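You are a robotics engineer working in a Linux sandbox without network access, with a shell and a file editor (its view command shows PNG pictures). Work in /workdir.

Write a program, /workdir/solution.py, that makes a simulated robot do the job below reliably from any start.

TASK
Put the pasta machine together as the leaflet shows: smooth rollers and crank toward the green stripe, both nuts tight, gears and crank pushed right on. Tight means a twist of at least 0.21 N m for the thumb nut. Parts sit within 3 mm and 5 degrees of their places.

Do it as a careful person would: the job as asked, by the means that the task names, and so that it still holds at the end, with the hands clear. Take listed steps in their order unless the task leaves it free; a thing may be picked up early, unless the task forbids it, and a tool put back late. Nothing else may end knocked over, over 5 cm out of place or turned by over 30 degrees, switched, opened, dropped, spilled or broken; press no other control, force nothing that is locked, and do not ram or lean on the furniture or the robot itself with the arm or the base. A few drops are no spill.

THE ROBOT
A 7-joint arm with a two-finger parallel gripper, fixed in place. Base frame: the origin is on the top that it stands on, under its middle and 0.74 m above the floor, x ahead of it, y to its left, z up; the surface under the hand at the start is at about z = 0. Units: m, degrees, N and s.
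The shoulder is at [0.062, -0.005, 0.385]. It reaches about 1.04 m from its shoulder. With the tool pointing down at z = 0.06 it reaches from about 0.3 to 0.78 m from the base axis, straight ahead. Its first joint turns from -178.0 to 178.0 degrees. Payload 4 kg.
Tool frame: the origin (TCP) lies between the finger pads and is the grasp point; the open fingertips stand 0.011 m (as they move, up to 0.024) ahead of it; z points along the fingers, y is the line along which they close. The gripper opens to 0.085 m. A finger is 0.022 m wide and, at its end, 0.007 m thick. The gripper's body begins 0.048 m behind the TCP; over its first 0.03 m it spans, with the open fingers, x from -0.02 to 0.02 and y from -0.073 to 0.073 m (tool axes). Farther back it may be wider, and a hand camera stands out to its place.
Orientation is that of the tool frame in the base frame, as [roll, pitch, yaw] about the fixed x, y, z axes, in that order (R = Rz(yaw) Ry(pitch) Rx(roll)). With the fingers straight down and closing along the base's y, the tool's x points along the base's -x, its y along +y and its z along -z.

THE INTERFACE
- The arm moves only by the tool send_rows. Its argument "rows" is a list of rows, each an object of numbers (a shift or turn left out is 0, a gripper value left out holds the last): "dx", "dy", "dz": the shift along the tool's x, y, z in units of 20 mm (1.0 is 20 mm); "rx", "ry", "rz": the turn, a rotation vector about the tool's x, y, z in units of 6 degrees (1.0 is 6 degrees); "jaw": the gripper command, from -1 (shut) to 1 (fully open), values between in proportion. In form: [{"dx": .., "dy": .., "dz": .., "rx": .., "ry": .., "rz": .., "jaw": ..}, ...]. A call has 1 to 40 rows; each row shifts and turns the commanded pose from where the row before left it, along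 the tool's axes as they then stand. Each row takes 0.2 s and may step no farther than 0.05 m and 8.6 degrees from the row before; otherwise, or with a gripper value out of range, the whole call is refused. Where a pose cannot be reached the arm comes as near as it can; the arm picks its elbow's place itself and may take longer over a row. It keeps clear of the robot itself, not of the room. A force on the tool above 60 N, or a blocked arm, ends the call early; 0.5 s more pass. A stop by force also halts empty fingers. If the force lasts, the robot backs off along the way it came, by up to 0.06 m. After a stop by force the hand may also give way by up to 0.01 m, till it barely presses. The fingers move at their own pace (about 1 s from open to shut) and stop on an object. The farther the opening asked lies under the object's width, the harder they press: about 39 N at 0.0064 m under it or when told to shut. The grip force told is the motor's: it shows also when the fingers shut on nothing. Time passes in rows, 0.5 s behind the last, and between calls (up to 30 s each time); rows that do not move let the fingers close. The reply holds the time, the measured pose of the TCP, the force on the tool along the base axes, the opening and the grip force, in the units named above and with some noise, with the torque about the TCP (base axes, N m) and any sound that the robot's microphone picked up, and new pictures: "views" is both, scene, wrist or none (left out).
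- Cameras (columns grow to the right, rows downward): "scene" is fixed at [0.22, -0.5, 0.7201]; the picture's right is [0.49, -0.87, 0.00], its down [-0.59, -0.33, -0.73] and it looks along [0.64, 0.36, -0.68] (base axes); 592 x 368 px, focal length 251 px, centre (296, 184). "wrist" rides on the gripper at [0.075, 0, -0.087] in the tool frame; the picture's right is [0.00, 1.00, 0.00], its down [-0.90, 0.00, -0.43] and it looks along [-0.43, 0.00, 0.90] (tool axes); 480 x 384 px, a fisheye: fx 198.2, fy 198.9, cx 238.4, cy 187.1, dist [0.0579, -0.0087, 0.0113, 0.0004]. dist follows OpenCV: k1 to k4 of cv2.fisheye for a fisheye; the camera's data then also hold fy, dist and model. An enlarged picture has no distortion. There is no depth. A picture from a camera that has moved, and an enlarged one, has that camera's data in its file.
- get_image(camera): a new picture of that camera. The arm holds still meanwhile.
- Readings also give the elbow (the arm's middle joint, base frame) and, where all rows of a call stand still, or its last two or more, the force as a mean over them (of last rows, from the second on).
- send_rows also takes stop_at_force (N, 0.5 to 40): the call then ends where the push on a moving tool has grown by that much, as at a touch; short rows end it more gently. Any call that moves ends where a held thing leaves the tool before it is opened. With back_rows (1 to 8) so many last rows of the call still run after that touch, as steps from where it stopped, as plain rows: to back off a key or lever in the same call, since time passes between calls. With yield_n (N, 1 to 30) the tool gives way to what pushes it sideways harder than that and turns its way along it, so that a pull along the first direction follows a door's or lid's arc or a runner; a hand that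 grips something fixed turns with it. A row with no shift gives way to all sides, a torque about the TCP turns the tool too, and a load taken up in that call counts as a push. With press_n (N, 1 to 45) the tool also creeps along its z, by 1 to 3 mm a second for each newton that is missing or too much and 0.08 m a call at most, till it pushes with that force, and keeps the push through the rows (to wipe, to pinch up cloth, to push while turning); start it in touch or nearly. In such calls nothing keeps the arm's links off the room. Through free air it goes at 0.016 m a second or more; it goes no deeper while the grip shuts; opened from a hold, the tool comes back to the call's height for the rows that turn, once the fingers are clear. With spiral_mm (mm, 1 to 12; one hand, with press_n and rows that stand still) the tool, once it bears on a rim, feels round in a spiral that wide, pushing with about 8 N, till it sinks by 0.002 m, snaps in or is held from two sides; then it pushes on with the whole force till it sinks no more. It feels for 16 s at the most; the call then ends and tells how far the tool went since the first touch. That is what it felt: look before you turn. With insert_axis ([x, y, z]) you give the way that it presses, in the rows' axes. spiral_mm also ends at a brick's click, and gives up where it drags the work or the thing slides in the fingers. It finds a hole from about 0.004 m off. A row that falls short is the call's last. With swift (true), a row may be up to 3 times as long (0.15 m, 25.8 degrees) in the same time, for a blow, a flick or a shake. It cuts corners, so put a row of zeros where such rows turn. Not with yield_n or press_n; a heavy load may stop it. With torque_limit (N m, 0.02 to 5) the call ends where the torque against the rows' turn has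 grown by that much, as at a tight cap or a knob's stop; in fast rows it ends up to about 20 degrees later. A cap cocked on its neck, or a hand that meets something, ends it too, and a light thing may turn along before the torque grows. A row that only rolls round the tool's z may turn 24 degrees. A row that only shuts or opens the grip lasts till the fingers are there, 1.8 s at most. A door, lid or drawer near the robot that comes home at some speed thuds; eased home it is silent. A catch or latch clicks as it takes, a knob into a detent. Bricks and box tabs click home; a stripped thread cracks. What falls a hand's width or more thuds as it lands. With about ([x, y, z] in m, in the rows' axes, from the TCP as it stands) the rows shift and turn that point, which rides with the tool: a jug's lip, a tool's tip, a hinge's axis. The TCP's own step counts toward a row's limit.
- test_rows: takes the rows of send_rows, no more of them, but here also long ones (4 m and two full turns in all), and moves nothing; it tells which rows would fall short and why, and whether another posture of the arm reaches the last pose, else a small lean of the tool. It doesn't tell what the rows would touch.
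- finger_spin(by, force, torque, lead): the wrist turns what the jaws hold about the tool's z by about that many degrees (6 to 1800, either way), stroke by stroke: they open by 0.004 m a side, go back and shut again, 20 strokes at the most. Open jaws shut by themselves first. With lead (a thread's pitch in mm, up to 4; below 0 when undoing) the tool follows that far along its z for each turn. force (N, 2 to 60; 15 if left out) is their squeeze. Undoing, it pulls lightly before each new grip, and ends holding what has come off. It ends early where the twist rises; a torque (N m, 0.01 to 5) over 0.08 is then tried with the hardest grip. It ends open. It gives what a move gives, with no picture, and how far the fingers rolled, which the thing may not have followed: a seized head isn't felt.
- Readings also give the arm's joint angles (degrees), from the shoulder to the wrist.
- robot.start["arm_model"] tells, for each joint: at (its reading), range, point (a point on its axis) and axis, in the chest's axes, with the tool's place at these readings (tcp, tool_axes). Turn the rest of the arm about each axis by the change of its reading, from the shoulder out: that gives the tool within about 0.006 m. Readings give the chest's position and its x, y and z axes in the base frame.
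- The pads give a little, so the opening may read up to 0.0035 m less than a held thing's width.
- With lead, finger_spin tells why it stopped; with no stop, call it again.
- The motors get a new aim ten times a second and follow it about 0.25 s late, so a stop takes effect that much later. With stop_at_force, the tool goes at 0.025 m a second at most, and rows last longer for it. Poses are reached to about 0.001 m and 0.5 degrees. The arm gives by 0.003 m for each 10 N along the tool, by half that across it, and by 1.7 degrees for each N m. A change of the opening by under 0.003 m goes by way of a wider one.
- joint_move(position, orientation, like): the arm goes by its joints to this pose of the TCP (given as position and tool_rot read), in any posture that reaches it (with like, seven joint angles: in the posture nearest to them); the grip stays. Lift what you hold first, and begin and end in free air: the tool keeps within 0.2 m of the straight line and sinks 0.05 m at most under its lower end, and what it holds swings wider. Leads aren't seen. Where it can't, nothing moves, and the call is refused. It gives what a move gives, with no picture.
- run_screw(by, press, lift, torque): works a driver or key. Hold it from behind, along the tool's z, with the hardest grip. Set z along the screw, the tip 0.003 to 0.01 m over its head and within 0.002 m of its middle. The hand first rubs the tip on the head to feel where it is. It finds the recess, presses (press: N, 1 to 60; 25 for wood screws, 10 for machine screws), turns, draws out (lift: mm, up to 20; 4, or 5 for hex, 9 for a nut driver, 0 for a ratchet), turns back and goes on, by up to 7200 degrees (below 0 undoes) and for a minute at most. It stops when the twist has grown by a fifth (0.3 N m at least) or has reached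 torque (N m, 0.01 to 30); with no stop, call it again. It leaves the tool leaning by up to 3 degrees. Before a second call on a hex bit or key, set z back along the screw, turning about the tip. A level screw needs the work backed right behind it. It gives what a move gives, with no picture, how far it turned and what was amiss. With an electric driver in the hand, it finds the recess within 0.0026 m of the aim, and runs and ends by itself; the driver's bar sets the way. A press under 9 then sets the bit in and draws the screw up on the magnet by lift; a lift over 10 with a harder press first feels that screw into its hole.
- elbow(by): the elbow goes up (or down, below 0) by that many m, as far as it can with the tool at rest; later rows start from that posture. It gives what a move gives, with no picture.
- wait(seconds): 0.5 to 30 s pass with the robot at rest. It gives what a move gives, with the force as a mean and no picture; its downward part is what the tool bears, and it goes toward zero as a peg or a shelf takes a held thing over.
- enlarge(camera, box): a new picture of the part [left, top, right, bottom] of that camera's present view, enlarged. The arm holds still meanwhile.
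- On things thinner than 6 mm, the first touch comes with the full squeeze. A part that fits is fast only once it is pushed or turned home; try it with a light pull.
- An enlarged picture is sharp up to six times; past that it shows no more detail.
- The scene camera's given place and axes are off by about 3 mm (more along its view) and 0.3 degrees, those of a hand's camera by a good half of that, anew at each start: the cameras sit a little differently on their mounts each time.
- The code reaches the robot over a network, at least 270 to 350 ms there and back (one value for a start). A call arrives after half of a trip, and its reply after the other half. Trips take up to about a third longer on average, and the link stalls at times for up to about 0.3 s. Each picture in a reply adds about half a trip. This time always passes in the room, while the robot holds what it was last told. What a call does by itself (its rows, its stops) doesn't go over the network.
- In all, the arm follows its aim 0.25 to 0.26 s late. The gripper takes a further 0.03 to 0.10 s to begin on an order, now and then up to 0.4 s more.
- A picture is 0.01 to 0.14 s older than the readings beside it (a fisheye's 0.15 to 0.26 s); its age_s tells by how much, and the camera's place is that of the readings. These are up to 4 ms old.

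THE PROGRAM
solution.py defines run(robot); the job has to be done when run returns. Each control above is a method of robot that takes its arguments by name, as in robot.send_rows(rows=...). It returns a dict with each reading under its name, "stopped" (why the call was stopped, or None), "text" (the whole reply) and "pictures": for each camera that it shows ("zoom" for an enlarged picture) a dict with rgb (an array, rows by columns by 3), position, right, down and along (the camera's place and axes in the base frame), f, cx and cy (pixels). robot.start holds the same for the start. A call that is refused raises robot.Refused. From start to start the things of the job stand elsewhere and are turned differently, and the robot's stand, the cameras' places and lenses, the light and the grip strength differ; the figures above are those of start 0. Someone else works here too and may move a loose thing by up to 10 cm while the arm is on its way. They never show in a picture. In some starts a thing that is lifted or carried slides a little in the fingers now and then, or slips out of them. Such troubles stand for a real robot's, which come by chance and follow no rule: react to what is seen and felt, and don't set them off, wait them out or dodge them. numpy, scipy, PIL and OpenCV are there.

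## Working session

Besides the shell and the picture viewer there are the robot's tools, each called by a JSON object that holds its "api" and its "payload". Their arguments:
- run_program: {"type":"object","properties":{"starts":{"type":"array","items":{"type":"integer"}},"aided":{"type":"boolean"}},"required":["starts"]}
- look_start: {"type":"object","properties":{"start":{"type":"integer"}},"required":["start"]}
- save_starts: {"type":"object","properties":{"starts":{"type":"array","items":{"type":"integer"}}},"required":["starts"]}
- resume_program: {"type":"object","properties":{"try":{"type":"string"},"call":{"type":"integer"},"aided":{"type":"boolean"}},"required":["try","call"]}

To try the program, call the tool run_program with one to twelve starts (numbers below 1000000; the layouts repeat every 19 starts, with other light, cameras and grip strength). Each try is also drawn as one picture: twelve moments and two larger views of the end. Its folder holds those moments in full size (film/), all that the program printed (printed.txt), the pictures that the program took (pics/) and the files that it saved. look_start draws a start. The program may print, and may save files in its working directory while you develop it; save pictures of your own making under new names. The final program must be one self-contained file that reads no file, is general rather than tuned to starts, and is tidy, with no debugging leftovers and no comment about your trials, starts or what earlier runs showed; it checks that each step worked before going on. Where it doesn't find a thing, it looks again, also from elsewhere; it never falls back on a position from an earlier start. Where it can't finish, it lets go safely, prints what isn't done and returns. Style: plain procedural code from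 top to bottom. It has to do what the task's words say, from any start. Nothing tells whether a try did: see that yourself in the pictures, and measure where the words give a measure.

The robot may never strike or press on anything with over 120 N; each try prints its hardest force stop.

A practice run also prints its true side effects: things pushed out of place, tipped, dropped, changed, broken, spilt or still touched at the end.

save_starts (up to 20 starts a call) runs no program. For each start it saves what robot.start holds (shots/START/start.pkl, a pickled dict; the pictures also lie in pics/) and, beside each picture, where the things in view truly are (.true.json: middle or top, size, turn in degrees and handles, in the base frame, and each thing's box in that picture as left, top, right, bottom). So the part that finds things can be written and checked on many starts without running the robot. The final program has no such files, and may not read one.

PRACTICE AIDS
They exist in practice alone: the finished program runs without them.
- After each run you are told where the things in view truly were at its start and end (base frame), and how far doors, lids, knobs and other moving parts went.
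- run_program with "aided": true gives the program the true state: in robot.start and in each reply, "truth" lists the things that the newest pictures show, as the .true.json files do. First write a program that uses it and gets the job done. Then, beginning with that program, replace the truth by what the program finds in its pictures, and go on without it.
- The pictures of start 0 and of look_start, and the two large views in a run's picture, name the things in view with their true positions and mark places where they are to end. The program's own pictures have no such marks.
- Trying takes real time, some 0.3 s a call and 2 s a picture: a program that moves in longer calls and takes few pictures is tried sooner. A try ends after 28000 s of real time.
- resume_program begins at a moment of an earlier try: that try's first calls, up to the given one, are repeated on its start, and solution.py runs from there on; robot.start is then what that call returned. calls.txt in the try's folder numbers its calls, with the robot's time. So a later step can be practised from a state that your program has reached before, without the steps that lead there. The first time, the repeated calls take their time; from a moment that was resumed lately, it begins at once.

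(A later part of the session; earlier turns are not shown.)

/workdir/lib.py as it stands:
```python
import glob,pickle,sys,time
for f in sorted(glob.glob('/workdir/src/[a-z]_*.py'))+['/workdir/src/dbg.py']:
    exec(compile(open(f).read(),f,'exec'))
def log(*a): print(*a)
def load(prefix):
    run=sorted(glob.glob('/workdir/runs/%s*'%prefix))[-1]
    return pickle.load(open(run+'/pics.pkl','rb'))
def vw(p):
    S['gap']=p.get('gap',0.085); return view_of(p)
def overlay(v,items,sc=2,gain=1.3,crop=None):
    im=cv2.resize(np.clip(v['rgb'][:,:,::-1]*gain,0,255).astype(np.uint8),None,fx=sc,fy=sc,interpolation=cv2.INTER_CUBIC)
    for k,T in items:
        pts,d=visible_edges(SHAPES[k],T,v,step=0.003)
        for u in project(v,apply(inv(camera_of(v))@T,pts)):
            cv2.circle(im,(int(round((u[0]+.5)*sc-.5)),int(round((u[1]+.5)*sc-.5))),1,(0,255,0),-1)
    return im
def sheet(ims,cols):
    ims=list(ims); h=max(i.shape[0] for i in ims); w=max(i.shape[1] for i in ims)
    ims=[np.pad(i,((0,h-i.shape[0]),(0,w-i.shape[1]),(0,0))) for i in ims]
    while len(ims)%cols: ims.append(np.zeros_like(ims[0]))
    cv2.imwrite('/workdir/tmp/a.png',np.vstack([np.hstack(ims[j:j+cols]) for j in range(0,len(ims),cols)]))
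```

```bash
cd /workdir; cat src/i_hand.py src/j_steps.py src/dbg.py m1.py mk.py
```

```text
# ---------------------------------------------------------------- taking, checking and letting go

def loose_parts(kind):
    return [part for part in S["parts"] if part["kind"] == kind and not part["fitted"]]


def take(part, way):
    """Grip a part from the table and lift it; returns whether it is in the hand."""
    kind, G = part["kind"], way["pose"]
    set_gap(way["width"] + OPEN)
    travel(part["pose"] @ G @ shift(z=-BACK))
    before = part["pose"]
    close = photograph(corners_of(SHAPES[kind], before, 0.012), "close_" + kind)
    seen, share = fit_close(kind, before, close, free_on_table(kind), others_than(part))
    log("  close", kind, fmt(inv(before) @ seen), "%.2f" % share)
    if share < 0.4 or apart(before, seen)[0] > 0.005:
        return False
    part["pose"] = seen
    T = seen @ G
    if follow([T @ shift(z=-0.035), T], rest=1, stop_at_force=6) and apart(S["tool"], T)[0] > 0.002:
        follow([T @ shift(z=-BACK)])
        return False
    off = untwist(inv(S["tool"]) @ T) * [1, 0, 1, 0, 1, 0]
    set_gap(0)
    S["held"], S["grip"], S["width"] = part, twist(off) @ inv(G), way["width"]
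    if holding():
        follow([shift(z=0.025) @ S["tool"]], step=0.008)
    if holding():
        return True
    let_go(0.02)
    return False


def let_go(opening=0.006):
    """Open the fingers a little and draw them back."""
    set_gap(S["width"] + opening)
    S["held"] = None
    follow([S["tool"] @ shift(z=-0.04)], step=0.012)


def check_grip():
    """Measure from a picture how the held part sits between the fingers, and follow it where it has slid."""
    part = S["held"]
    T = S["tool"] @ S["grip"]
    view = photograph(corners_of(SHAPES[part["kind"]], T, 0.008), "held_" + part["kind"])
    pads = inv(T) @ tool_of(view) @ shift(z=fingertip(S["gap"]) - 0.006)
    x, y, z = pads[:3, :3].T
    free = np.array([np.r_[x, 0, 0, 0], np.r_[z, 0, 0, 0], np.r_[np.cross(pads[:3, 3], y), y]])
    seen, share = fit_close(part["kind"], T, view, free, give=0.0003)
    slid = untwist(inv(pads) @ inv(T) @ seen @ pads)
    log("  held", part["kind"], fmt(twist(slid)), "%.2f" % share)
    if share > 0.45 and (abs(slid[0]) > 0.0012 or abs(slid[2]) > 0.002 or np.linalg.norm(slid[3:]) > np.radians(1.5)):
        S["grip"] = inv(tool_of(view)) @ seen
        log("  SLID")


def entry_of(goal):
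    return shift(*goal["entry"]) @ goal["pose"] @ inv(S["grip"])


def bring(goal):
    """Carry the held part to where it enters its goal."""
    travel(entry_of(goal))
    check_grip()
    settle(entry_of(goal))


def set_down(goal):
    """Put the held part on the table."""
    bring(goal)
    follow([shift(z=0.004) @ goal["pose"] @ inv(S["grip"])], step=0.005, stop_at_force=4)
    follow([shift(z=-0.001) @ goal["pose"] @ inv(S["grip"])], step=0.001, stop_at_force=2)
    part = S["held"]
    let_go(OPEN)
    part["pose"] = goal["spot"]


def in_sight(part):
    """Look at a part anew; returns whether it was seen well."""
    view = look_again(part)
    return view is not None and refine(part, [view]) > 0.35


def shift_aside(part, ways, world):
    """Move a part to a free spot from which it can be taken in one of the ways; returns whether that could be tried."""
    kind = part["kind"]
    plan = way_to_free_spot(part, shifting_grasps(kind), kind, ways, world)
    log("stage", kind, plan and (fmt(plan[0]["pose"] @ DOWN), fmt(inv(S["machine"]) @ plan[1]["pose"])))
    if plan is not None and take(part, plan[0]):
        set_down(plan[1])
    return plan is not None


def stand_up(part, ways, world):
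    """Tip a gear onto its rim at a free spot; returns whether that could be tried."""
    slants = [tipping(cost, yaw, tilt) for tilt, cost in ((-50, 0), (-44, 4), (42, 10), (48, 10)) for yaw in range(0, 360, 20)]
    plan = way_to_free_spot(part, slants, "wheel", ways, world)
    log("stand", plan and (fmt(plan[0]["pose"] @ DOWN), fmt(inv(S["machine"]) @ plan[1]["spot"])))
    if plan is not None and take(part, plan[0]):
        set_down(plan[1])
        part["kind"] = "wheel"
    return plan is not None


def slide_chute(part, ways, world):
    """Slide the chute over the table by its fin till it can be taken; returns whether that could be tried."""
    options = [(far * side, grips) for grips in (ways, grasps("chute")) for far in np.arange(0.03, 0.22, 0.015) for side in (1, -1)]
    for far, grips in options:
        path = [part["pose"] @ shift(y=k) for k in np.linspace(0, far, 7)]
        eaves = [apply(T, [(x, y, 0) for x in span(0.064, 0.016) for y in (-0.055, 0.055)]) for T in path[1:]]
        ends = [path[-1] @ shift(y=-k * np.sign(far)) for k in (0, 0.012)]
        if room_on_table(np.array(eaves), world).min() < 0.004 or not all(can_pick("chute", T, grips, world) for T in ends):
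            continue
        for G, gap in astride_fin():
            hands = [T @ G for T in path]
            if room_for(hands + [hands[k] @ shift(z=-BACK) for k in (0, -1)], gap, world) < 0.004:
                continue
            log("stage drag%d" % (far * 1000), fmt(G @ DOWN))
            set_gap(gap)
            travel(hands[0] @ shift(z=-BACK))
            if not follow([hands[0]], step=0.005, stop_at_force=5):
                follow([hands[-1]], step=0.005, stop_at_force=12)
                part["pose"] = shift(*(S["tool"] - hands[0])[:2, 3]) @ part["pose"] @ shift(y=-0.005 * np.sign(far))
            follow([S["tool"] @ shift(z=-0.04)], step=0.012)
            return True
    return False


def clear_round(part):
    """Shift the nearest loose neighbour well away from a part; returns whether that could be tried."""
    own = footprint(part["kind"], part["pose"])
    kept_free = placed(shift(*middle_of(part)[:2]), [box((-220, 220), (-220, 220), (0, 2))])
    near = [other for other in others_than(part) if not other["fitted"] and other["kind"] != "leaflet"]
    near.sort(key=lambda other: (clearance(own, footprint(other["kind"], other["pose"])), apart(other["pose"], part["pose"])[0]))
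    for other in near[:3]:
        easy = [way for way in shifting_grasps(other["kind"]) if way["cost"] < 15]
        if in_sight(other) and shift_aside(other, easy, joined([obstacles(other), kept_free])):
            return True
    return False


def fetch(kind, goals):
    """Take a part of a kind so that it can go to one of the goals, by way of a free spot if need be; returns that goal."""
    awkward = []
    for attempt in range(10):
        parts = loose_parts(kind) + (loose_parts("gear") if kind == "wheel" else [])
        parts.sort(key=lambda part: (part["kind"] != kind, np.linalg.norm(part["pose"][:2, 3] - goals[0]["pose"][:2, 3])))
        parts = [part for part in parts if not any(part is other for other in awkward)]
        if not parts or not in_sight(parts[0]):
            survey(0.02 * (attempt % 3))
            continue
        part, world = parts[0], obstacles(parts[0])
        plan = best_way(part, grasps(kind), goals) if part["kind"] == kind else None
        log("plan", kind, fmt(inv(S["machine"]) @ part["pose"]), plan and (fmt(plan[0]["pose"] @ DOWN), fmt(inv(S["machine"]) @ plan[1]["pose"])))
        if plan is not None:
            if take(part, plan[0]):
                return plan[1]
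            continue
        ways = suited(kind, goals, world)
        if part["kind"] == "gear":
            tried = stand_up(part, ways, world) or shift_aside(part, shifting_grasps("gear")[:1], world)
        else:
            tried = shift_aside(part, ways, world) or kind == "chute" and slide_chute(part, ways, world)
        if not tried and (len(parts) > 1 or not clear_round(part)):
            awkward.append(part)
    raise Trouble("it could not be taken")


# ---------------------------------------------------------------- the leaflet's steps

STUD_TOP, SHAFT_END, FRAME_FACE, AXIS = 170, 108, 88, 115
BOTH_WAYS = (np.eye(4), turn(Z, 180))
# The parts in the leaflet's order, with their places on the base (mm; x along the rollers, y away from the stripe).
BUILD = [("frame", -80, 0, 10), ("frame", 80, 0, 10), ("chute", 0, 0, 10), ("smooth", 0, -47, 103), ("smooth", 0, -22, 103),
         ("grooved", 0, 22, 103), ("grooved", 0, 47, 103), ("bar", -80, 0, 120.5), ("bar", 80, 0, 120.5), ("tie", 0, 0, 143),
         ("nut", -80, 0, 153), ("nut", 80, 0, 153), ("wheel", -95, -47, 103), ("wheel", -95, -22, 103),
         ("wheel", -95, 22, 103), ("wheel", -95, 47, 103), ("crank", 88, -47, 105)]


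def make_room(step):
    """Shift each part that the next one on the machine would shut in, while it can still be reached."""
    built = [placed(S["machine"] @ shift(x * MM, y * MM, z * MM), SHAPES[kind]["boxes"]) for kind, x, y, z in BUILD]
    ground = [placed(np.eye(4), [TABLE] + STAND), placed(S["machine"], SHAPES["base"]["boxes"])]
    for kind in sorted({family(kind) for kind, *place in BUILD[step + 1:]}):
        ways = [way for way in shifting_grasps(kind) if way["cost"] < 55]
        for part in loose_parts(kind):
            now, then = (can_pick(kind, part["pose"], ways, joined(ground + built[:n])) for n in (step, step + 1))
            if now and not then and in_sight(part):
                shift_aside(part, [way for way in ways if way["cost"] < 15], joined([obstacles(part)] + built))


def height_over(goal):
    """How far the held part still is from its goal, along the way in."""
    return ((S["tool"] @ S["grip"])[:3, 3] - goal["pose"][:3, 3]) @ unit(goal["entry"])


def advance(goal, until, force, step=0.005):
    """Move the held part straight along its way in till it is so far from the goal; returns whether it was stopped."""
    move = unit(goal["entry"]) * (until - height_over(goal))
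    stopped = follow([shift(*move) @ S["tool"]], step=step, stop_at_force=force)
    still_holding()
    return stopped


def feel_for_hole(goal):
    axis = S["tool"][:3, :3].T @ -unit(goal["entry"])
    send([{"dz": 0.0}] * 10, press_n=8, spiral_mm=3, insert_axis=axis.tolist())
    still_holding()


def slide_in(goal, mouths, slack, beyond=0.003):
    """Move the held part in, slowly past each mouth that it may catch on; returns whether it got to within the slack."""
    for attempt in range(3):
        stopped = None
        for mouth in mouths:
            if not stopped and height_over(goal) > mouth + 0.006:
                stopped = advance(goal, mouth + 0.004, 6)
            if not stopped and height_over(goal) > mouth - 0.002:
                stopped = advance(goal, max(mouth - 0.004, -beyond), 4 + 2 * attempt, 0.0015)
        log("  in", "%.1f" % (height_over(goal) / MM), bool(stopped))
        if height_over(goal) < slack:
            return True
        if attempt < 2:
            feel_for_hole(goal)
    return False


def insert(goal, mouths, slack=0.0018, beyond=0.003):
    """Bring the held part to its goal; where it catches, back out, look and try again."""
    for attempt in range(3):
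        bring(goal)
        if slide_in(goal, mouths, slack, beyond):
            log("  seat", S["held"]["kind"], fmt(inv(goal["pose"]) @ S["tool"] @ S["grip"]))
            return
        advance(goal, np.linalg.norm(goal["entry"]), 25)
    raise Trouble("it did not go in")


def finish(T):
    part = S["held"]
    let_go()
    part["pose"], part["fitted"] = T, True
    return part


def fit_on_studs(kind, x, z):
    """Slide a frame, a bearing bar or the tie bar down the studs."""
    goal = fetch(kind, [goal_at(x, 0, z, turned, (0, 0, STUD_TOP + 8 - z)) for turned in BOTH_WAYS])
    lugs = 13.5 * MM * (kind == "bar")
    insert(goal, [(STUD_TOP - z) * MM - lugs, lugs + 0.002, 0])
    finish(goal["pose"])


def fit_chute():
    goal = fetch("chute", [goal_at(0, 0, 10, turned, (0, 0, 170)) for turned in BOTH_WAYS])
    insert(goal, [0.004, 0])
    finish(goal["pose"])


def fit_roller(kind, y):
    """Lower a roller into its slots; beside another the hand leans away from that, and lets go a little early if it must."""
    goals = [goal_at(0, y, AXIS + higher, turn(X, roll) @ turned @ shift(z=-0.012), (0, 0, 42 - higher), abs(roll) / 3 + 3 * higher)
             for turned in BOTH_WAYS for roll in (0, -20, -35, -45, -55, 20, 35, 45) for higher in (0, 3, 6)]
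    goal = fetch(kind, goals)
    insert(goal, [0.029, 0.02, 0], 0.003, 0.001)
    finish(S["machine"] @ shift(0, y * MM, 0.103))


def fit_nut(x):
    """Set a nut on its stud and spin it down till it is tight."""
    goal = fetch("nut", [goal_at(x, 0, 153, turn(Z, yaw), (0, 0, 25)) for yaw in range(0, 360, 18)])
    insert(goal, [0.017, 0.009], 0.011)
    tight = False
    for attempt in range(5):
        why = note(S["robot"].finger_spin(by=1800, force=20, torque=0.3, lead=1.25))["stopped"] or ""
        log("  nut over", height_over(goal), why)
        slipped_at = re.search(r"about ([\d.]+) N m", why)
        tight = "rose to the torque" in why or (slipped_at and float(slipped_at.group(1)) > 0.25)
        if tight:
            break
    part, S["held"] = S["held"], None
    follow([S["tool"] @ shift(z=-0.04)], step=0.012)
    part["pose"], part["fitted"] = goal["pose"], True
    if not tight:
        raise Trouble("it did not come tight")


def push_home(side, y, face, home, gap):
    """Push along a shaft with the sides of the fingers; face and home (mm from the middle) are where the part ends now and should."""
    poses = [[S["machine"] @ shift(side * (x + 11) * MM, y * MM, 0.108) @ turn(Z, yaw) @ DOWN @ shift(z=-fingertip(gap))
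              for x in (face + 4, home - 4)] for yaw in (0, 180)]
    poses = [pair for pair in poses if all(joints_for(T) is not None for T in pair)]
    if not poses:
        raise Trouble("it cannot be reached to be pushed on")
    outside, inside = min(poses, key=lambda pair: apart(pair[0], S["tool"])[1])
    set_gap(gap)
    travel(shift(z=0.03) @ outside)
    follow([outside], step=0.005, rest=1, stop_at_force=5)
    for force in (5, 8, 11):
        follow([inside], step=0.0015, stop_at_force=force)
        reached = side * apply(inv(S["machine"]), S["tool"][:3, 3])[0] / MM - 11
        log("  pushed to", reached)
        if reached < home + 1.2:
            break
    follow([outside, shift(z=0.04) @ outside], step=0.01)
    if reached > home + 2:
        raise Trouble("it did not go right on")


def fit_gear(y):
    """Set a gear on the end of its shaft, then push it up to the frame."""
    goal = fetch("wheel", [goal_at(-SHAFT_END - 1, y, AXIS, turned @ shift(z=-0.012), (-15, 0, 0)) for turned in BOTH_WAYS])
    insert(goal, [0.006, 0], -0.001, 0.0025)
    part = finish(goal["pose"])
    push_home(-1, y, SHAFT_END + 8, FRAME_FACE + 14, 0.012)
    part["pose"] = S["machine"] @ shift(-0.095, y * MM, 0.103)


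def crank_at(x, roll):
    return S["machine"] @ shift(x * MM, -0.047, AXIS * MM) @ turn(X, roll) @ shift(z=-0.01)


def fit_crank():
    """Set the crank on the front roller's shaft, lead it down by its handle, then push it up to the frame."""
    goals = []
    for roll in (30, 20, 10, 0, -10):
        handle = np.array([apply(crank_at(91, angle), (0, 0.07, 0.01)) for angle in np.linspace(roll, -90, 13)])
        goals.append({"pose": crank_at(91, roll), "cost": abs(roll) / 5, "entry": S["machine"][:3, 0] * 0.027,
                      "onward": handle - handle[0]})
    goal = fetch("crank", goals)
    insert(goal, [0.017, 0], 0.003, 0.002)
    start = S["tool"]
    for k in range(0, 12, 3):
        follow([shift(*move) @ start for move in goal["onward"][k + 1:k + 4]], step=0.004, stop_at_force=15)
    part = finish(crank_at(91, -90))
    push_home(1, -47, FRAME_FACE + 38, FRAME_FACE + 28, 0.012)
    part["pose"] = crank_at(FRAME_FACE, -90)


def fit_part(kind, x, y, z):
    if kind == "chute":
        fit_chute()
    elif kind in ("smooth", "grooved"):
        fit_roller(kind, y)
    elif kind == "nut":
        fit_nut(x)
    elif kind == "wheel":
        fit_gear(y)
    elif kind == "crank":
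        fit_crank()
    else:
        fit_on_studs(kind, x, z)


import pickle, time as _time
DBG = {"pics": {}, "n": 0, "calls": 0, "t0": _time.time()}
np.set_printoptions(precision=4, suppress=True, linewidth=200)
def log(*a):
    with open("log.txt", "a") as f:
        print(*a, file=f)
def fmt(T):
    return "(%.1f %.1f %.1f | %.1f %.1f %.1f)" % (*(T[:3, 3] * 1000), *Rotation.from_matrix(T[:3, :3]).as_euler("xyz", degrees=True))
def trace(reply):
    T = inv(S["machine"]) @ S["tool"] if "machine" in S else S["tool"]
    R = S["machine"][:3, :3] if "machine" in S else np.eye(3)
    known = ("time_s", "position", "tool_rot", "contact_force", "wrist_torque", "finger_gap", "grasp_force", "joint angles", "elbow", "chest", "joints allow", "mean force")
    extra = [l for l in reply["text"].split("\n") if not l.startswith(known)]
    extra = [l.replace("the force on the tool changed by as much as was asked", "FORCE").split("; the commanded pose")[0].replace("out of reach, approached as far as the arm can", "short") for l in extra]
    log("    #%d t%.0f" % (DBG["calls"], reply["time_s"]), fmt(T @ DOWN), "F", np.round(S["force"] @ R, 1), "M", np.round(np.array(reply["wrist_torque"]) @ R, 2), "g%.1f/%.0f" % (S["gap"] * 1000, reply["grasp_force"]), "q", *np.round(S["joints"]).astype(int), *extra)
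def keep(name, pic, **more):
    DBG["n"] += 1
    DBG["pics"]["%03d_%s" % (DBG["n"], name)] = dict(pic, tool=S["tool"], gap=S["gap"], grip=S.get("grip") if S.get("held") else None,
        parts=[dict(p) for p in S["parts"]], held=S["held"] and S["held"]["kind"], **more)
def dump():
    DBG["pics"]["info"] = {"mount": S["mount"], "machine": S.get("machine"), "wood": S.get("wood"), "truth": S["robot"].start.get("truth")}
    pickle.dump(DBG["pics"], open("pics.pkl", "wb"))
    pickle.dump(DBG.get("marks", {}), open("marks.pkl", "wb"))
def mark(name):
    state = {k: v for k, v in S.items() if k not in ("robot", "reply")}
    state["lens"] = {k: v for k, v in S["lens"].items() if k not in ("rgb", "tones")}
    DBG.setdefault("marks", {})[name] = (DBG["calls"], pickle.dumps(state))
    log("== MARK", name, "call", DBG["calls"], "real %.0f" % (_time.time() - DBG["t0"]))
class Counted:
    def __init__(self, robot): self._r = robot
    def __getattr__(self, name):
        f = getattr(self._r, name)
        if name in ("start", "Refused"): return f
        def g(**k):
            DBG["calls"] += 1
            return f(**k)
        return g
def restore(robot):
    import base64
    S["robot"] = Counted(robot)
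    if "RESUME" not in globals(): return None
    S.update(pickle.loads(base64.b64decode(RESUME[2]))); DBG["calls"] = RESUME[1]
    return RESUME[0]
def snap(name, point=(0, 0, 0.11), half=0.14):
    v = S["scene"]
    px = project(v, apply(inv(v["told"]), apply(S["machine"], point))); d = np.linalg.norm(apply(inv(v["told"]), apply(S["machine"], point)))
    h = half / d * v["f"][0]
    reply = S["robot"].enlarge(camera="scene", box=[int(max(px[0]-h,0)), int(max(px[1]-h,0)), int(min(px[0]+h,592)), int(min(px[1]+h,368))])
    keep(name, reply["pictures"]["zoom"], truth=reply.get("truth"))
    if "crank" in name: log("   truth", [t for t in (reply.get("truth") or []) if "crank" in str(t)])


def setup():
    g = find_base()
    S["parts"] = [{"kind": "base", "pose": g, "fitted": True}, {"kind": "leaflet", "pose": g @ shift(y=0.16), "fitted": False}]
    S["table"] = S["machine"] = S["parts"][0]["pose"] = calibrate(g)
    survey()
    for p in S["parts"]: log("  part", p["kind"], fmt(inv(S["machine"]) @ p["pose"]), "%.2f" % p.get("score", 0))


def after(k):
    part = [p for p in S["parts"] if p["fitted"] and apart(p["pose"], S["machine"] @ shift(*np.array(BUILD[k][1:]) * MM))[0] < 0.02 and p["kind"] == BUILD[k][0]][-1]
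    view = photograph(corners_of(SHAPES[part["kind"]], part["pose"], 0.01), "check_" + part["kind"])
    seen, share = fit_close(part["kind"], part["pose"], view, np.eye(6)[:3], others_than(part))
    log("  check", part["kind"], fmt(inv(part["pose"]) @ seen), "%.2f" % share)


def step_for(k):
    def step():
        for attempt in range(4):
            try:
                make_room(k)
                fit_part(*BUILD[k])
                after(k)
                return
            except Dropped:
                log("DROPPED", S["held"]["kind"]); print("dropped", S["held"]["kind"])
                S["held"] = None
                reply = S["robot"].get_image(camera="wrist"); keep("drop", reply["pictures"]["wrist"])
                snap("drop", (0, 0, 0), 0.5)
                follow([lifted(S["tool"], 0.06)])
                survey()
                for p in S["parts"]:
                    if not p["fitted"]: log("  part", p["kind"], fmt(inv(S["machine"]) @ p["pose"]), "%.2f" % p.get("score", 0))
        raise Trouble("dropped too often")
    return step


def final():
    set_gap(0.085)
    for x, y in ((-0.1, -0.03), (0.12, -0.03), (0, 0)):
        T = look_from(apply(S["machine"], (x * 1.5, y, 0.1)), 0.28)
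        if T is not None:
            travel(T)
            photograph(apply(S["machine"], [(x + a, b, c) for a in (-0.07, 0.07) for b in (-0.08, 0.08) for c in (0.01, 0.17)]), "final")
    print("done")
NAMES = "frame1 frame2 chute roller1 roller2 roller3 roller4 bar1 bar2 tie nut1 nut2 gear1 gear2 gear3 gear4 crank".split()
STEPS = [("setup", setup)] + [(n, step_for(k)) for k, n in enumerate(NAMES)] + [("final", final)]


def run(robot):
    S.update(parts=[], held=None, mount=np.zeros(6))
    first = restore(robot)
    note(robot.start)
    if first is None:
        S["lens"] = view_of(robot.start["pictures"]["wrist"])
        S["scene"] = {k: v for k, v in view_of(robot.start["pictures"]["scene"]).items() if k not in ("rgb", "tones")}
    else:
        S.setdefault("table", S["machine"])
    names = [n for n, f in STEPS]
    try:
        for name, step in STEPS[names.index(first) if first else 0:names.index(LAST) + 1 if "LAST" in globals() else None]:
            mark(name)
            step()
            snap("after_" + name)
        mark("end")
    except Exception as e:
        import traceback
        log("TROUBLE", traceback.format_exc()); print("TROUBLE", name, repr(e))
        snap("trouble", (0, 0, 0), 0.5); keep("trouble", S["robot"].get_image(camera="wrist")["pictures"]["wrist"])
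    dump()
import sys,glob,pickle,base64
# mk.py MAIN [last=NAME] [from=RUN:MARK[:AS]]
s=''.join(open(f).read() for f in sorted(glob.glob('src/[a-z]_*.py'))+['src/dbg.py']+sys.argv[1].split(','))
for a in sys.argv[2:]:
    k,v=a.split('=')
    if k=='last': s+='\nLAST=%r\n'%v
    if k=='from':
        run,name,*rest=v.split(':'); run=sorted(glob.glob('runs/%s*'%run))[-1]
        call,blob=pickle.load(open(run+'/marks.pkl','rb'))[name]
        s+='\nRESUME=(%r,%d,%r)\n'%(rest[0] if rest else name,call,base64.b64encode(blob).decode()); print('resume try',run[5:],'call',call)
open('solution.py','w').write(s); compile(s,'solution.py','exec')
```

```bash
cd /workdir; cat lg.sh; ls runs | tail -30; grep -v '^    #' runs/019_start19/log.txt | cut -c1-220 | tail -90
```

```text
#!/bin/bash
# lg.sh RUN [from-mark] : log without routine motion lines
f=$(ls -d runs/$1* | tail -1)/log.txt
sed -n "/MARK ${2:-}/,\$p" $f | grep -v "^   still" | awk '/^    #/ { if ($0 ~ /stopped|went|refus|spiral|click|thud|sound|crack|fell|slid/) print; next } {print}' | cut -c1-${W:-230}
003_start14
004_start14
005_start1
006_start7
007_start13
007_start2
007_start6
008_start0
008_start10
008_start13
008_start17
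008_start3
008_start5
009_start3
010_start3
011_start3
012_start10
012_start13
013_start13
014_start13
015_start13
016_start13
017_start13
018_start13
019_start19
019_start20
019_start21
019_start26
019_start29
019_start33
   still smooth 0.81
   still smooth 0.80
   still tie 0.76
plan smooth (-268.7 -127.6 0.0 | 0.0 0.0 0.0) ('(-0.0 0.0 30.3 | 0.0 -0.0 0.0)', '(0.0 -47.0 103.0 | 0.0 0.0 0.0)')
  close smooth (-0.2 0.1 0.0 | 0.0 0.0 0.1) 0.73
  held smooth (0.1 0.0 0.2 | -0.0 -0.2 -0.0) 0.71
  in 0.7 True
  seat smooth (-0.0 -0.1 0.7 | 0.3 -0.1 -0.2)
  check smooth (0.2 -0.5 -1.6 | 0.0 0.0 0.0) 0.87
== MARK roller2 call 149 real 375
   still smooth 0.79
   still tie 0.75
plan smooth (-308.9 -179.8 0.0 | 0.0 0.0 175.4) ('(-3.7 -3.2 32.2 | -9.1 9.9 178.4)', '(0.0 -31.8 114.1 | -55.0 -0.0 0.0)')
  close smooth (-0.2 0.3 0.0 | 0.0 0.0 0.1) 0.73
  held smooth (-0.4 0.0 0.1 | -0.0 -0.3 -0.0) 0.88
  in -1.0 False
  seat smooth (0.2 0.9 -0.4 | 0.2 0.1 0.2)
  check smooth (-0.7 -2.0 -1.0 | 0.0 0.0 0.0) 0.88
== MARK roller3 call 170 real 418
   still grooved 0.75
   still grooved 0.73
   still bar 0.68
plan grooved (290.6 -158.0 0.0 | 0.0 0.0 177.9) ('(0.0 -0.0 30.3 | 0.0 -0.0 180.0)', '(0.0 22.0 103.0 | 0.0 0.0 180.0)')
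  close grooved (0.1 -0.5 0.0 | 0.0 0.0 -0.1) 0.63
  held grooved (0.2 0.0 0.2 | -0.0 -0.2 0.0) 0.59
  in 0.2 False
  seat grooved (-0.6 -0.0 0.2 | -0.2 0.0 0.3)
  check grooved (0.5 -0.2 -4.3 | 0.0 0.0 0.0) 0.81
== MARK roller4 call 190 real 460
   still grooved 0.73
plan grooved (257.4 -217.8 0.0 | 0.0 0.0 177.5) None
stage grooved None
   still gear 0.83
   still nut 0.83
   still bar 0.73
stage bar ('(0.0 0.0 39.4 | 0.0 -0.0 -90.0)', '(-220.0 20.0 0.0 | 0.0 0.0 150.0)')
  close bar (0.5 0.1 0.0 | 0.0 0.0 -0.1) 0.94
  held bar (-0.1 -0.0 0.3 | 0.0 -0.1 -0.0) 0.96
   still grooved 0.74
plan grooved (257.0 -217.7 0.0 | 0.0 0.0 177.6) None
stage grooved None
   still crank 0.64
   still bar 0.72
stage bar ('(0.0 4.4 41.7 | 0.0 -20.0 -90.0)', '(-100.0 120.0 0.0 | 0.0 0.0 90.0)')
  close bar (-0.4 -0.3 0.0 | 0.0 0.0 -0.2) 0.96
  held bar (0.1 0.0 -0.1 | 0.0 0.1 -0.0) 0.29
   still grooved 0.74
plan grooved (257.1 -217.6 0.0 | 0.0 0.0 177.6) None
stage grooved None
   still gear 0.82
   still gear 0.85
   still nut 0.88
   still nut 0.77
stage gear ('(-0.0 0.0 25.9 | 0.0 -0.0 0.0)', '(-300.0 80.0 0.0 | 0.0 0.0 0.0)')
  close gear (-0.6 -0.4 0.0 | 0.0 0.0 0.0) 0.81
  held gear (-0.2 -0.0 -0.3 | 0.0 -0.1 -0.0) 0.81
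   still grooved 0.74
plan grooved (257.4 -217.5 0.0 | 0.0 0.0 177.6) None
stage grooved None
   still gear 0.82
   still nut 0.85
   still nut 0.80
stage nut ('(-0.0 -0.0 27.0 | 0.0 -0.0 90.0)', '(-20.0 -120.0 0.0 | 0.0 0.0 0.0)')
  close nut (-0.2 -0.3 0.0 | 0.0 0.0 0.0) 0.82
  held nut (-0.2 0.0 -0.1 | 0.0 -0.0 0.0) 0.79
   still grooved 0.73
plan grooved (256.9 -217.8 0.0 | 0.0 0.0 177.6) None
stage grooved None
   still grooved 0.74
plan grooved (257.1 -217.6 0.0 | 0.0 0.0 177.6) None
stage grooved None
   still grooved 0.74
plan grooved (257.0 -217.9 0.0 | 0.0 0.0 177.6) None
stage grooved None
TROUBLE Traceback (most recent call last):
  File "solution.py", line 1788, in run
    step()
    ~~~~^^
  File "solution.py", line 1747, in step
    fit_part(*BUILD[k])
    ~~~~~~~~^^^^^^^^^^^
  File "solution.py", line 1664, in fit_part
    fit_roller(kind, y)
    ~~~~~~~~~~^^^^^^^^^
  File "solution.py", line 1584, in fit_roller
    goal = fetch(kind, goals)
  File "solution.py", line 1486, in fetch
    raise Trouble("it could not be taken")
<run_path>.Trouble: it could not be taken
```

```bash
cd /workdir; W=210 ./lg.sh 019_start29 frame2 | head -90
```

```text
== MARK frame2 call 72 real 209
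plan frame (155.5 60.3 0.0 | 0.0 0.0 167.3) ('(0.0 0.0 124.6 | 0.0 -0.0 90.0)', '(80.0 -0.0 10.0 | 0.0 0.0 0.0)')
  close frame (0.1 0.5 0.0 | 0.0 0.0 0.0) 0.86
  held frame (0.5 0.0 0.4 | 0.0 0.4 0.0) 0.45
    #88 t176 (80.6 -0.2 153.4 | 0.0 0.0 90.0) F [-1.3  2.9 -1.6] M [-0.06  0.03 -0.04] g16.0/33 q 34 52 23 75 -22 56 -52 stopped in row 30: FORCE
  in 18.5 True
    #89 t184 (78.7 1.0 153.0 | -1.2 0.3 89.7) F [ 0.1  0.2 -2.1] M [-0.06 -0.03  0.01] g16.0/33 q 34 52 22 78 -22 54 -52 the tool went since the first touch: [-0.0019, -0.0008, -0.0003] stopped in row 10: it sa
    #90 t185 (78.7 1.3 152.9 | -1.0 0.3 89.6) F [-0.7  0.4 -2.1] M [-0.05  0.05 -0.03] g16.0/33 q 34 52 22 77 -22 54 -52 stopped in row 3: FORCE
  in 18.0 True
    #91 t203 (80.6 1.8 152.8 | -0.3 0.9 91.8) F [-5.  -3.4  6.7] M [-0.03  0.28 -0.28] g16.0/33 q 34 52 22 76 -20 55 -52 the tool went since the first touch: [0.0001, 0.0016, -0.0002]
    #92 t204 (80.3 1.7 152.7 | -0.3 0.8 91.6) F [-0.6 -0.9 -3.5] M [ 0.    0.03 -0.05] g16.0/33 q 34 52 22 76 -20 55 -52 stopped in row 2: FORCE
  in 17.8 True
  held frame (0.2 -0.0 -0.2 | 0.0 0.3 -0.0) 0.50
    #98 t223 (80.1 -0.0 153.1 | 0.0 0.1 89.9) F [-0.4  1.6 -2.3] M [-0.11 -0.03 -0.01] g16.0/33 q 33 52 21 76 -20 56 -54 stopped in row 30: FORCE
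  in 18.2 True
    #99 t240 (80.6 1.6 152.2 | 0.7 -0.1 89.5) F [-1.2  0.1 -1.6] M [-0.11  0.03 -0.01] g16.0/33 q 33 53 21 75 -19 57 -54 the tool went since the first touch: [-0.0011, 0.001, -0.0008] stopped in row 10: it sank
    #100 t241 (80.8 1.7 152.2 | 0.7 -0.1 89.5) F [-0.2 -0.5 -2. ] M [ 0.08 -0.01  0.01] g16.0/33 q 33 53 21 75 -19 57 -55 stopped in row 3: FORCE
  in 17.3 True
    #101 t258 (80.9 2.3 151.7 | 0.5 1.9 90.1) F [-5.  -0.8  5.9] M [ 0.06 -0.06  0.1 ] g16.0/33 q 35 52 21 76 -18 55 -56 the tool went since the first touch: [-0.0006, 0.0005, -0.0005]
    #102 t260 (80.9 2.3 151.7 | 0.6 1.9 90.1) F [-0.9 -2.8 -0.4] M [0.08 0.04 0.08] g16.0/33 q 35 52 21 76 -18 55 -56 stopped in row 3: FORCE
  in 16.9 True
  held frame (-0.3 -0.0 -0.2 | -0.0 -0.3 -0.0) 0.44
    #110 t279 (79.2 1.8 212.9 | 0.2 -0.4 90.1) F [ 0.3 -0.4 -0.9] M [-0.02  0.01 -0.01] g0.4/27 q 33 48 21 72 -17 63 -55 stopped in row 18: the held thing left the tool
DROPPED frame
  part leaflet (68.0 200.0 0.0 | 0.0 0.0 0.0) 0.49
  part gear (28.0 -184.1 0.0 | 0.0 0.0 0.0) 0.86
  part nut (-181.7 -74.8 0.0 | 0.0 0.0 0.0) 0.86
  part gear (-30.2 -187.6 0.0 | 0.0 0.0 0.0) 0.85
  part gear (-76.4 -157.1 0.0 | 0.0 0.0 0.0) 0.85
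  part gear (78.5 -206.1 0.0 | 0.0 0.0 0.0) 0.84
  part nut (143.7 -86.6 0.0 | 0.0 0.0 0.0) 0.80
  part smooth (-281.3 -211.9 0.0 | 0.0 0.0 175.3) 0.75
  part smooth (-276.8 -146.4 0.0 | 0.0 0.0 173.2) 0.75
  part grooved (316.3 -67.8 0.0 | 0.0 0.0 7.3) 0.75
  part tie (-25.5 -109.7 0.0 | 0.0 0.0 0.7) 0.74
  part crank (312.1 148.6 0.0 | 0.0 0.0 -91.3) 0.74
  part grooved (239.0 -173.4 0.0 | 0.0 0.0 173.5) 0.73
  part chute (-291.8 193.2 0.0 | 0.0 0.0 34.6) 0.70
  part bar (223.4 94.4 0.0 | 0.0 0.0 174.7) 0.64
  part bar (-257.9 11.9 0.0 | 0.0 0.0 8.9) 0.59
TROUBLE Traceback (most recent call last):
  File "solution.py", line 1788, in run
    step()
    ~~~~^^
  File "solution.py", line 1747, in step
    fit_part(*BUILD[k])
    ~~~~~~~~^^^^^^^^^^^
  File "solution.py", line 1672, in fit_part
    fit_on_studs(kind, x, z)
    ~~~~~~~~~~~~^^^^^^^^^^^^
  File "solution.py", line 1568, in fit_on_studs
    goal = fetch(kind, [goal_at(x, 0, z, turned, (0, 0, STUD_TOP + 8 - z)) for turned in BOTH_WAYS])
  File "solution.py", line 1486, in fetch
    raise Trouble("it could not be taken")
<run_path>.Trouble: it could not be taken
```

```bash
cd /workdir; sed -n '/MARK frame1/,/DROPPED/p' runs/019_start29/log.txt | cut -c1-200; cat show.py; python3 -c "
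import pickle
P=pickle.load(open('runs/019_start29/pics.pkl','rb')); print(list(P))"
```

```text
== MARK frame1 call 49 real 125
    #50 t88 (-204.7 153.3 290.5 | 0.1 -0.3 119.8) F [0.4 0.4 0. ] M [0. 0. 0.] g85.1/0 q 28 4 -2 127 0 50 -44
   still frame 0.71
   still bar 0.51
plan frame (-171.8 89.5 0.0 | 0.0 0.0 5.9) ('(0.0 0.0 124.6 | 0.0 -0.0 90.0)', '(-80.0 -0.0 10.0 | 0.0 0.0 0.0)')
    #52 t90 (-204.8 153.2 290.6 | 0.1 -0.3 119.8) F [-0.1  0.9  0.1] M [ 0.01 -0.02  0.02] g24.3/0 q 28 4 -2 127 0 50 -44
    #53 t92 (-173.5 90.1 188.3 | 0.2 0.1 95.9) F [ 0.8 -0.5 -0.3] M [ 0.01  0.01 -0.01] g24.3/0 q 23 23 5 128 -3 29 -55
    #54 t94 (-171.0 89.1 184.7 | -0.3 0.0 95.9) F [1.2 0.3 0.3] M [0.   0.   0.03] g24.3/0 q 23 23 4 129 -4 28 -54
  close frame (-0.2 -0.3 0.0 | 0.0 0.0 0.0) 0.86
    #56 t98 (-171.2 88.4 123.1 | -0.2 -0.1 95.9) F [ 0.1 -0.3  1.2] M [-0.01  0.   -0.01] g24.3/0 q 21 34 2 131 -6 15 -53
    #57 t100 (-171.4 88.4 123.4 | 0.4 0.1 95.9) F [-1.3 -1.3  0.5] M [ 0.02  0.05 -0.01] g15.7/33 q 22 34 3 131 -5 16 -53
    #58 t101 (-171.0 88.0 147.9 | 0.2 0.1 96.0) F [-0.3  0.6 -3.9] M [-0.01  0.01  0.02] g15.7/32 q 23 29 4 130 -5 21 -54
    #59 t105 (-81.7 -1.0 299.7 | -0.2 -0.4 90.2) F [ 0.2 -0.6 -4.7] M [-0.01 -0.02  0.  ] g15.7/33 q 20 23 9 98 -5 59 -54
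  held frame (-0.4 0.0 0.1 | 0.0 -0.3 -0.0) 0.87
    #61 t106 (-80.4 -1.5 299.8 | 0.3 -0.2 89.7) F [-0.4  0.4 -3.4] M [ 0.02 -0.01 -0.02] g15.7/33 q 21 24 9 97 -4 60 -55
    #62 t108 (-79.0 -1.2 301.6 | -0.1 0.0 90.1) F [ 1.9 -0.1 -3.9] M [-0.01 -0.02  0.01] g15.7/32 q 21 24 9 97 -4 60 -55
    #63 t109 (-80.1 -1.0 296.7 | -0.1 0.0 90.1) F [-0.3 -0.3 -3. ] M [ 0.01 -0.02  0.  ] g15.7/33 q 21 24 9 98 -4 59 -55
    #64 t111 (-79.4 -0.3 289.1 | -0.0 -0.0 90.1) F [-1.3 -0.1 -2.9] M [-0.06  0.04  0.03] g15.7/33 q 21 24 9 98 -4 58 -55
    #65 t118 (-79.5 -0.6 140.9 | -0.1 -0.0 90.0) F [-3.3 -0.4 -4.4] M [-0.01 -0.01 -0.02] g15.7/33 q 19 39 7 108 -8 34 -52
    #66 t119 (-79.9 -0.4 138.8 | -0.1 0.0 90.1) F [-1.1  0.7 -3.9] M [-0.04 -0.11  0.01] g15.7/32 q 19 39 7 108 -8 34 -52 stopped in row 4: FORCE
  in 5.7 True
    #67 t127 (-81.2 -0.9 133.2 | -1.0 0.4 90.2) F [-1.1  0.6 -2.5] M [-0.06 -0.04 -0.02] g15.7/33 q 18 39 6 109 -8 31 -51 the tool went since the first touch: [-0.0013, -0.0012, 0.0001] stopped in row
    #68 t129 (-80.5 -0.9 133.3 | -0.6 0.4 90.1) F [-0.8 -0.6 -2.8] M [ 0.01 -0.01 -0.03] g15.7/33 q 19 40 7 108 -8 32 -51 stopped in row 2: FORCE
  in 0.2 True
  seat frame (0.8 -1.1 0.2 | -0.5 -0.6 0.1)
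    #69 t130 (-81.2 -1.0 133.3 | -1.0 0.2 90.1) F [0.1 1.  1.2] M [-0.01  0.02 -0.01] g22.4/0 q 18 39 6 109 -8 31 -51
    #70 t132 (-81.8 -1.7 173.8 | -1.1 0.2 90.1) F [-0.6  0.1  0.5] M [0.04 0.01 0.  ] g22.4/0 q 19 35 8 108 -8 37 -51
  check frame (0.4 0.2 0.0 | 0.0 0.0 0.0) 0.85
== MARK frame2 call 72 real 209
    #73 t136 (118.0 126.8 291.6 | 0.2 0.0 119.9) F [ 0.1 -0.6 -0.3] M [-0.01  0.   -0.01] g22.4/0 q 36 42 2 65 -1 73 -50
   still nut 0.81
   still bar 0.69
   still frame 0.72
plan frame (155.5 60.3 0.0 | 0.0 0.0 167.3) ('(0.0 0.0 124.6 | 0.0 -0.0 90.0)', '(80.0 -0.0 10.0 | 0.0 0.0 0.0)')
    #75 t139 (117.9 126.6 291.8 | 0.1 -0.0 119.8) F [-0.4  0.   0.3] M [-0.02 -0.01  0.01] g24.0/0 q 36 42 2 65 -1 73 -50
    #76 t144 (156.0 60.8 184.4 | -0.2 -0.2 -102.6) F [0.2 0.1 0. ] M [0.04 0.01 0.01] g24.0/0 q 19 59 -28 57 25 69 78
  close frame (0.1 0.5 0.0 | 0.0 0.0 0.0) 0.86
    #78 t148 (154.3 60.0 124.9 | 0.1 0.1 -102.6) F [ 0.1 -0.  -0.5] M [-0.04  0.02 -0.02] g24.0/0 q 19 63 -26 61 27 62 78
    #79 t149 (154.6 59.8 125.2 | 0.1 0.1 -102.6) F [-0.2  0.6  1.6] M [-0.02  0.04  0.01] g16.0/33 q 19 63 -26 61 27 62 78
    #80 t151 (155.2 60.2 148.5 | 0.1 0.1 -102.6) F [ 0.1 -0.2 -2.4] M [-0.   -0.03  0.  ] g16.0/33 q 19 61 -27 60 26 64 78
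    #81 t153 (154.6 60.5 150.0 | 0.1 0.1 -102.6) F [-0.3  0.1 -2.7] M [-0.   -0.01  0.  ] g16.0/33 q 26 58 -9 60 8 62 88 short: row 1
    #82 t162 (100.2 9.7 324.0 | -0.2 0.0 124.6) F [-0.5 -0.5 -2.5] M [ 0.01 -0.02 -0.02] g16.0/33 q 32 44 18 58 -13 80 -27
    #83 t164 (80.1 0.3 301.8 | -0.1 -0.0 90.0) F [ 0.1 -0.  -4.3] M [-0.03  0.03  0.  ] g16.0/33 q 35 43 25 65 -17 75 -56
  held frame (0.5 0.0 0.4 | 0.0 0.4 0.0) 0.45
    #85 t166 (80.1 0.1 302.3 | -0.1 -0.0 90.0) F [ 0.3 -0.1 -3.5] M [0.01 0.01 0.  ] g16.0/33 q 34 43 25 65 -17 76 -56
    #86 t167 (80.6 -0.8 298.9 | 0.0 0.0 90.0) F [ 0.1  0.1 -4. ] M [-0.01  0.01  0.  ] g16.0/33 q 34 43 25 65 -17 75 -56
    #87 t169 (81.0 -1.3 290.7 | 0.0 -0.1 90.0) F [ 1.2  0.2 -2.8] M [ 0.17 -0.04 -0.02] g16.0/32 q 34 44 25 66 -18 74 -56
    #88 t176 (80.6 -0.2 153.4 | 0.0 0.0 90.0) F [-1.3  2.9 -1.6] M [-0.06  0.03 -0.04] g16.0/33 q 34 52 23 75 -22 56 -52 stopped in row 30: FORCE
  in 18.5 True
    #89 t184 (78.7 1.0 153.0 | -1.2 0.3 89.7) F [ 0.1  0.2 -2.1] M [-0.06 -0.03  0.01] g16.0/33 q 34 52 22 78 -22 54 -52 the tool went since the first touch: [-0.0019, -0.0008, -0.0003] stopped in row
    #90 t185 (78.7 1.3 152.9 | -1.0 0.3 89.6) F [-0.7  0.4 -2.1] M [-0.05  0.05 -0.03] g16.0/33 q 34 52 22 77 -22 54 -52 stopped in row 3: FORCE
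  in 18.0 True
    #91 t203 (80.6 1.8 152.8 | -0.3 0.9 91.8) F [-5.  -3.4  6.7] M [-0.03  0.28 -0.28] g16.0/33 q 34 52 22 76 -20 55 -52 the tool went since the first touch: [0.0001, 0.0016, -0.0002]
    #92 t204 (80.3 1.7 152.7 | -0.3 0.8 91.6) F [-0.6 -0.9 -3.5] M [ 0.    0.03 -0.05] g16.0/33 q 34 52 22 76 -20 55 -52 stopped in row 2: FORCE
  in 17.8 True
    #93 t211 (79.6 1.3 301.3 | -0.3 0.8 91.7) F [ 0.2 -0.1 -3.5] M [ 0.02 -0.01  0.  ] g16.0/32 q 35 42 24 66 -16 74 -55
    #94 t213 (80.5 0.1 302.4 | 0.0 0.3 90.3) F [-1.1  0.1 -3.3] M [-0.01 -0.04 -0.01] g16.0/33 q 34 43 24 65 -16 75 -56
  held frame (0.2 -0.0 -0.2 | 0.0 0.3 -0.0) 0.50
    #96 t214 (80.4 0.4 299.0 | 0.0 0.2 90.3) F [ 0.3  0.1 -4.5] M [0.01 0.01 0.02] g16.0/33 q 34 43 24 66 -17 75 -56
    #97 t216 (80.5 -0.6 290.8 | 0.0 0.3 90.3) F [ 0.6  0.2 -2.7] M [-0.01 -0.02  0.03] g16.0/33 q 34 43 24 66 -17 74 -56
    #98 t223 (80.1 -0.0 153.1 | 0.0 0.1 89.9) F [-0.4  1.6 -2.3] M [-0.11 -0.03 -0.01] g16.0/33 q 33 52 21 76 -20 56 -54 stopped in row 30: FORCE
  in 18.2 True
    #99 t240 (80.6 1.6 152.2 | 0.7 -0.1 89.5) F [-1.2  0.1 -1.6] M [-0.11  0.03 -0.01] g16.0/33 q 33 53 21 75 -19 57 -54 the tool went since the first touch: [-0.0011, 0.001, -0.0008] stopped in row 1
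    #100 t241 (80.8 1.7 152.2 | 0.7 -0.1 89.5) F [-0.2 -0.5 -2. ] M [ 0.08 -0.01  0.01] g16.0/33 q 33 53 21 75 -19 57 -55 stopped in row 3: FORCE
  in 17.3 True
    #101 t258 (80.9 2.3 151.7 | 0.5 1.9 90.1) F [-5.  -0.8  5.9] M [ 0.06 -0.06  0.1 ] g16.0/33 q 35 52 21 76 -18 55 -56 the tool went since the first touch: [-0.0006, 0.0005, -0.0005]
    #102 t260 (80.9 2.3 151.7 | 0.6 1.9 90.1) F [-0.9 -2.8 -0.4] M [0.08 0.04 0.08] g16.0/33 q 35 52 21 76 -18 55 -56 stopped in row 3: FORCE
  in 16.9 True
    #103 t267 (80.6 0.9 304.9 | 0.3 1.9 90.5) F [ 0.5  0.8 -2.8] M [0.04 0.01 0.  ] g16.0/33 q 35 42 23 65 -14 75 -58
    #104 t268 (80.1 -1.0 302.2 | -0.2 0.2 90.0) F [ 0.9 -1.8 -3.4] M [-0.23 -0.04 -0.01] g16.0/33 q 33 42 22 65 -15 75 -57
  held frame (-0.3 -0.0 -0.2 | -0.0 -0.3 -0.0) 0.44
    #106 t270 (80.1 0.1 301.8 | -0.1 0.3 90.1) F [ 0.1 -1.8 -2.3] M [-0.26 -0.08  0.01] g16.0/33 q 33 42 22 65 -15 75 -57
    #107 t272 (80.4 0.7 302.9 | 0.1 -0.1 90.1) F [ 0.3 -2.  -3.7] M [-0.21 -0.07  0.01] g16.0/33 q 33 43 22 65 -15 76 -57
    #108 t272 (79.8 1.1 297.7 | 0.2 0.0 90.1) F [-0.5 -1.9 -3.4] M [-0.3   0.02 -0.01] g16.0/33 q 33 43 22 65 -15 75 -57
    #109 t274 (80.2 1.7 291.4 | 0.2 -0.2 90.1) F [ 0.3 -1.8 -3.8] M [-0.11 -0.03 -0.01] g16.0/33 q 33 43 22 66 -16 74 -57
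    #110 t279 (79.2 1.8 212.9 | 0.2 -0.4 90.1) F [ 0.3 -0.4 -0.9] M [-0.02  0.01 -0.01] g0.4/27 q 33 48 21 72 -17 63 -55 stopped in row 18: the held thing left the tool
DROPPED frame
exec(open('lib.py').read())
import fnmatch
# show.py RUN cols scale pattern... : pictures with the held part / named kind overlaid
P=load(sys.argv[1]); S['mount']=P['info']['mount']; S['machine']=P['info']['machine']
ims=[]
for pat in sys.argv[4:]:
  for n,p in P.items():
    if not fnmatch.fnmatch(n,pat) or n=='info': continue
    v=vw(p); items=[]
    if '_held' in n: items=[(p['held'],p['tool']@p['grip'])]
    if '_close' in n or '_check' in n: items=[(q['kind'],q['pose']) for q in p['parts'] if q['kind']==n.split('_')[-1]]
    im=overlay(v,items,float(sys.argv[3])); cv2.putText(im,n,(5,15),0,0.5,(0,255,255),1); ims.append(im)
sheet(ims,int(sys.argv[2]))
['001_wide', '002_base', '003_cal', '004_caltip', '005_caltip', '006_cal', '007_caltip', '008_caltip', '009_cal', '010_caltip', '011_caltip', '012_cal', '013_caltip', '014_caltip', '015_survey', '016_survey', '017_survey', '018_survey', '019_survey', '020_survey', '021_survey', '022_survey', '023_after_setup', '024_again', '025_close_frame', '026_held_frame', '027_check_frame', '028_after_frame1', '029_again', '030_close_frame', '031_held_frame', '032_held_frame', '033_held_frame', '034_drop', '035_drop', '036_survey', '037_survey', '038_survey', '039_survey', '040_survey', '041_survey', '042_survey', '043_survey', '044_survey', '045_survey', '046_survey', '047_survey', '048_survey', '049_survey', '050_survey', '051_survey', '052_survey', '053_survey', '054_survey', '055_survey', '056_survey', '057_survey', '058_survey', '059_survey', '060_survey', '061_survey', '062_survey', '063_survey', '064_survey', '065_survey', '066_survey', '067_survey',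 '068_survey', '069_survey', '070_survey', '071_survey', '072_survey', '073_survey', '074_survey', '075_survey', '076_survey', '077_survey', '078_survey', '079_survey', '080_survey', '081_survey', '082_survey', '083_survey', '084_survey', '085_survey', '086_survey', '087_survey', '088_survey', '089_survey', '090_survey', '091_survey', '092_survey', '093_survey', '094_survey', '095_survey', '096_survey', '097_survey', '098_survey', '099_survey', '100_survey', '101_survey', '102_survey', '103_survey', '104_survey', '105_survey', '106_survey', '107_survey', '108_survey', '109_survey', '110_survey', '111_survey', '112_survey', '113_survey', '114_survey', '115_survey', '116_survey', '117_survey', '118_survey', '119_survey', '120_survey', '121_survey', '122_survey', '123_survey', '124_trouble', '125_trouble', 'info']
```

```bash
cd /workdir; python3 show.py 019_start29 3 1.2 '026*' '030*' '031*' '033*' '034*' '027*'
```

```text
(no output)
```

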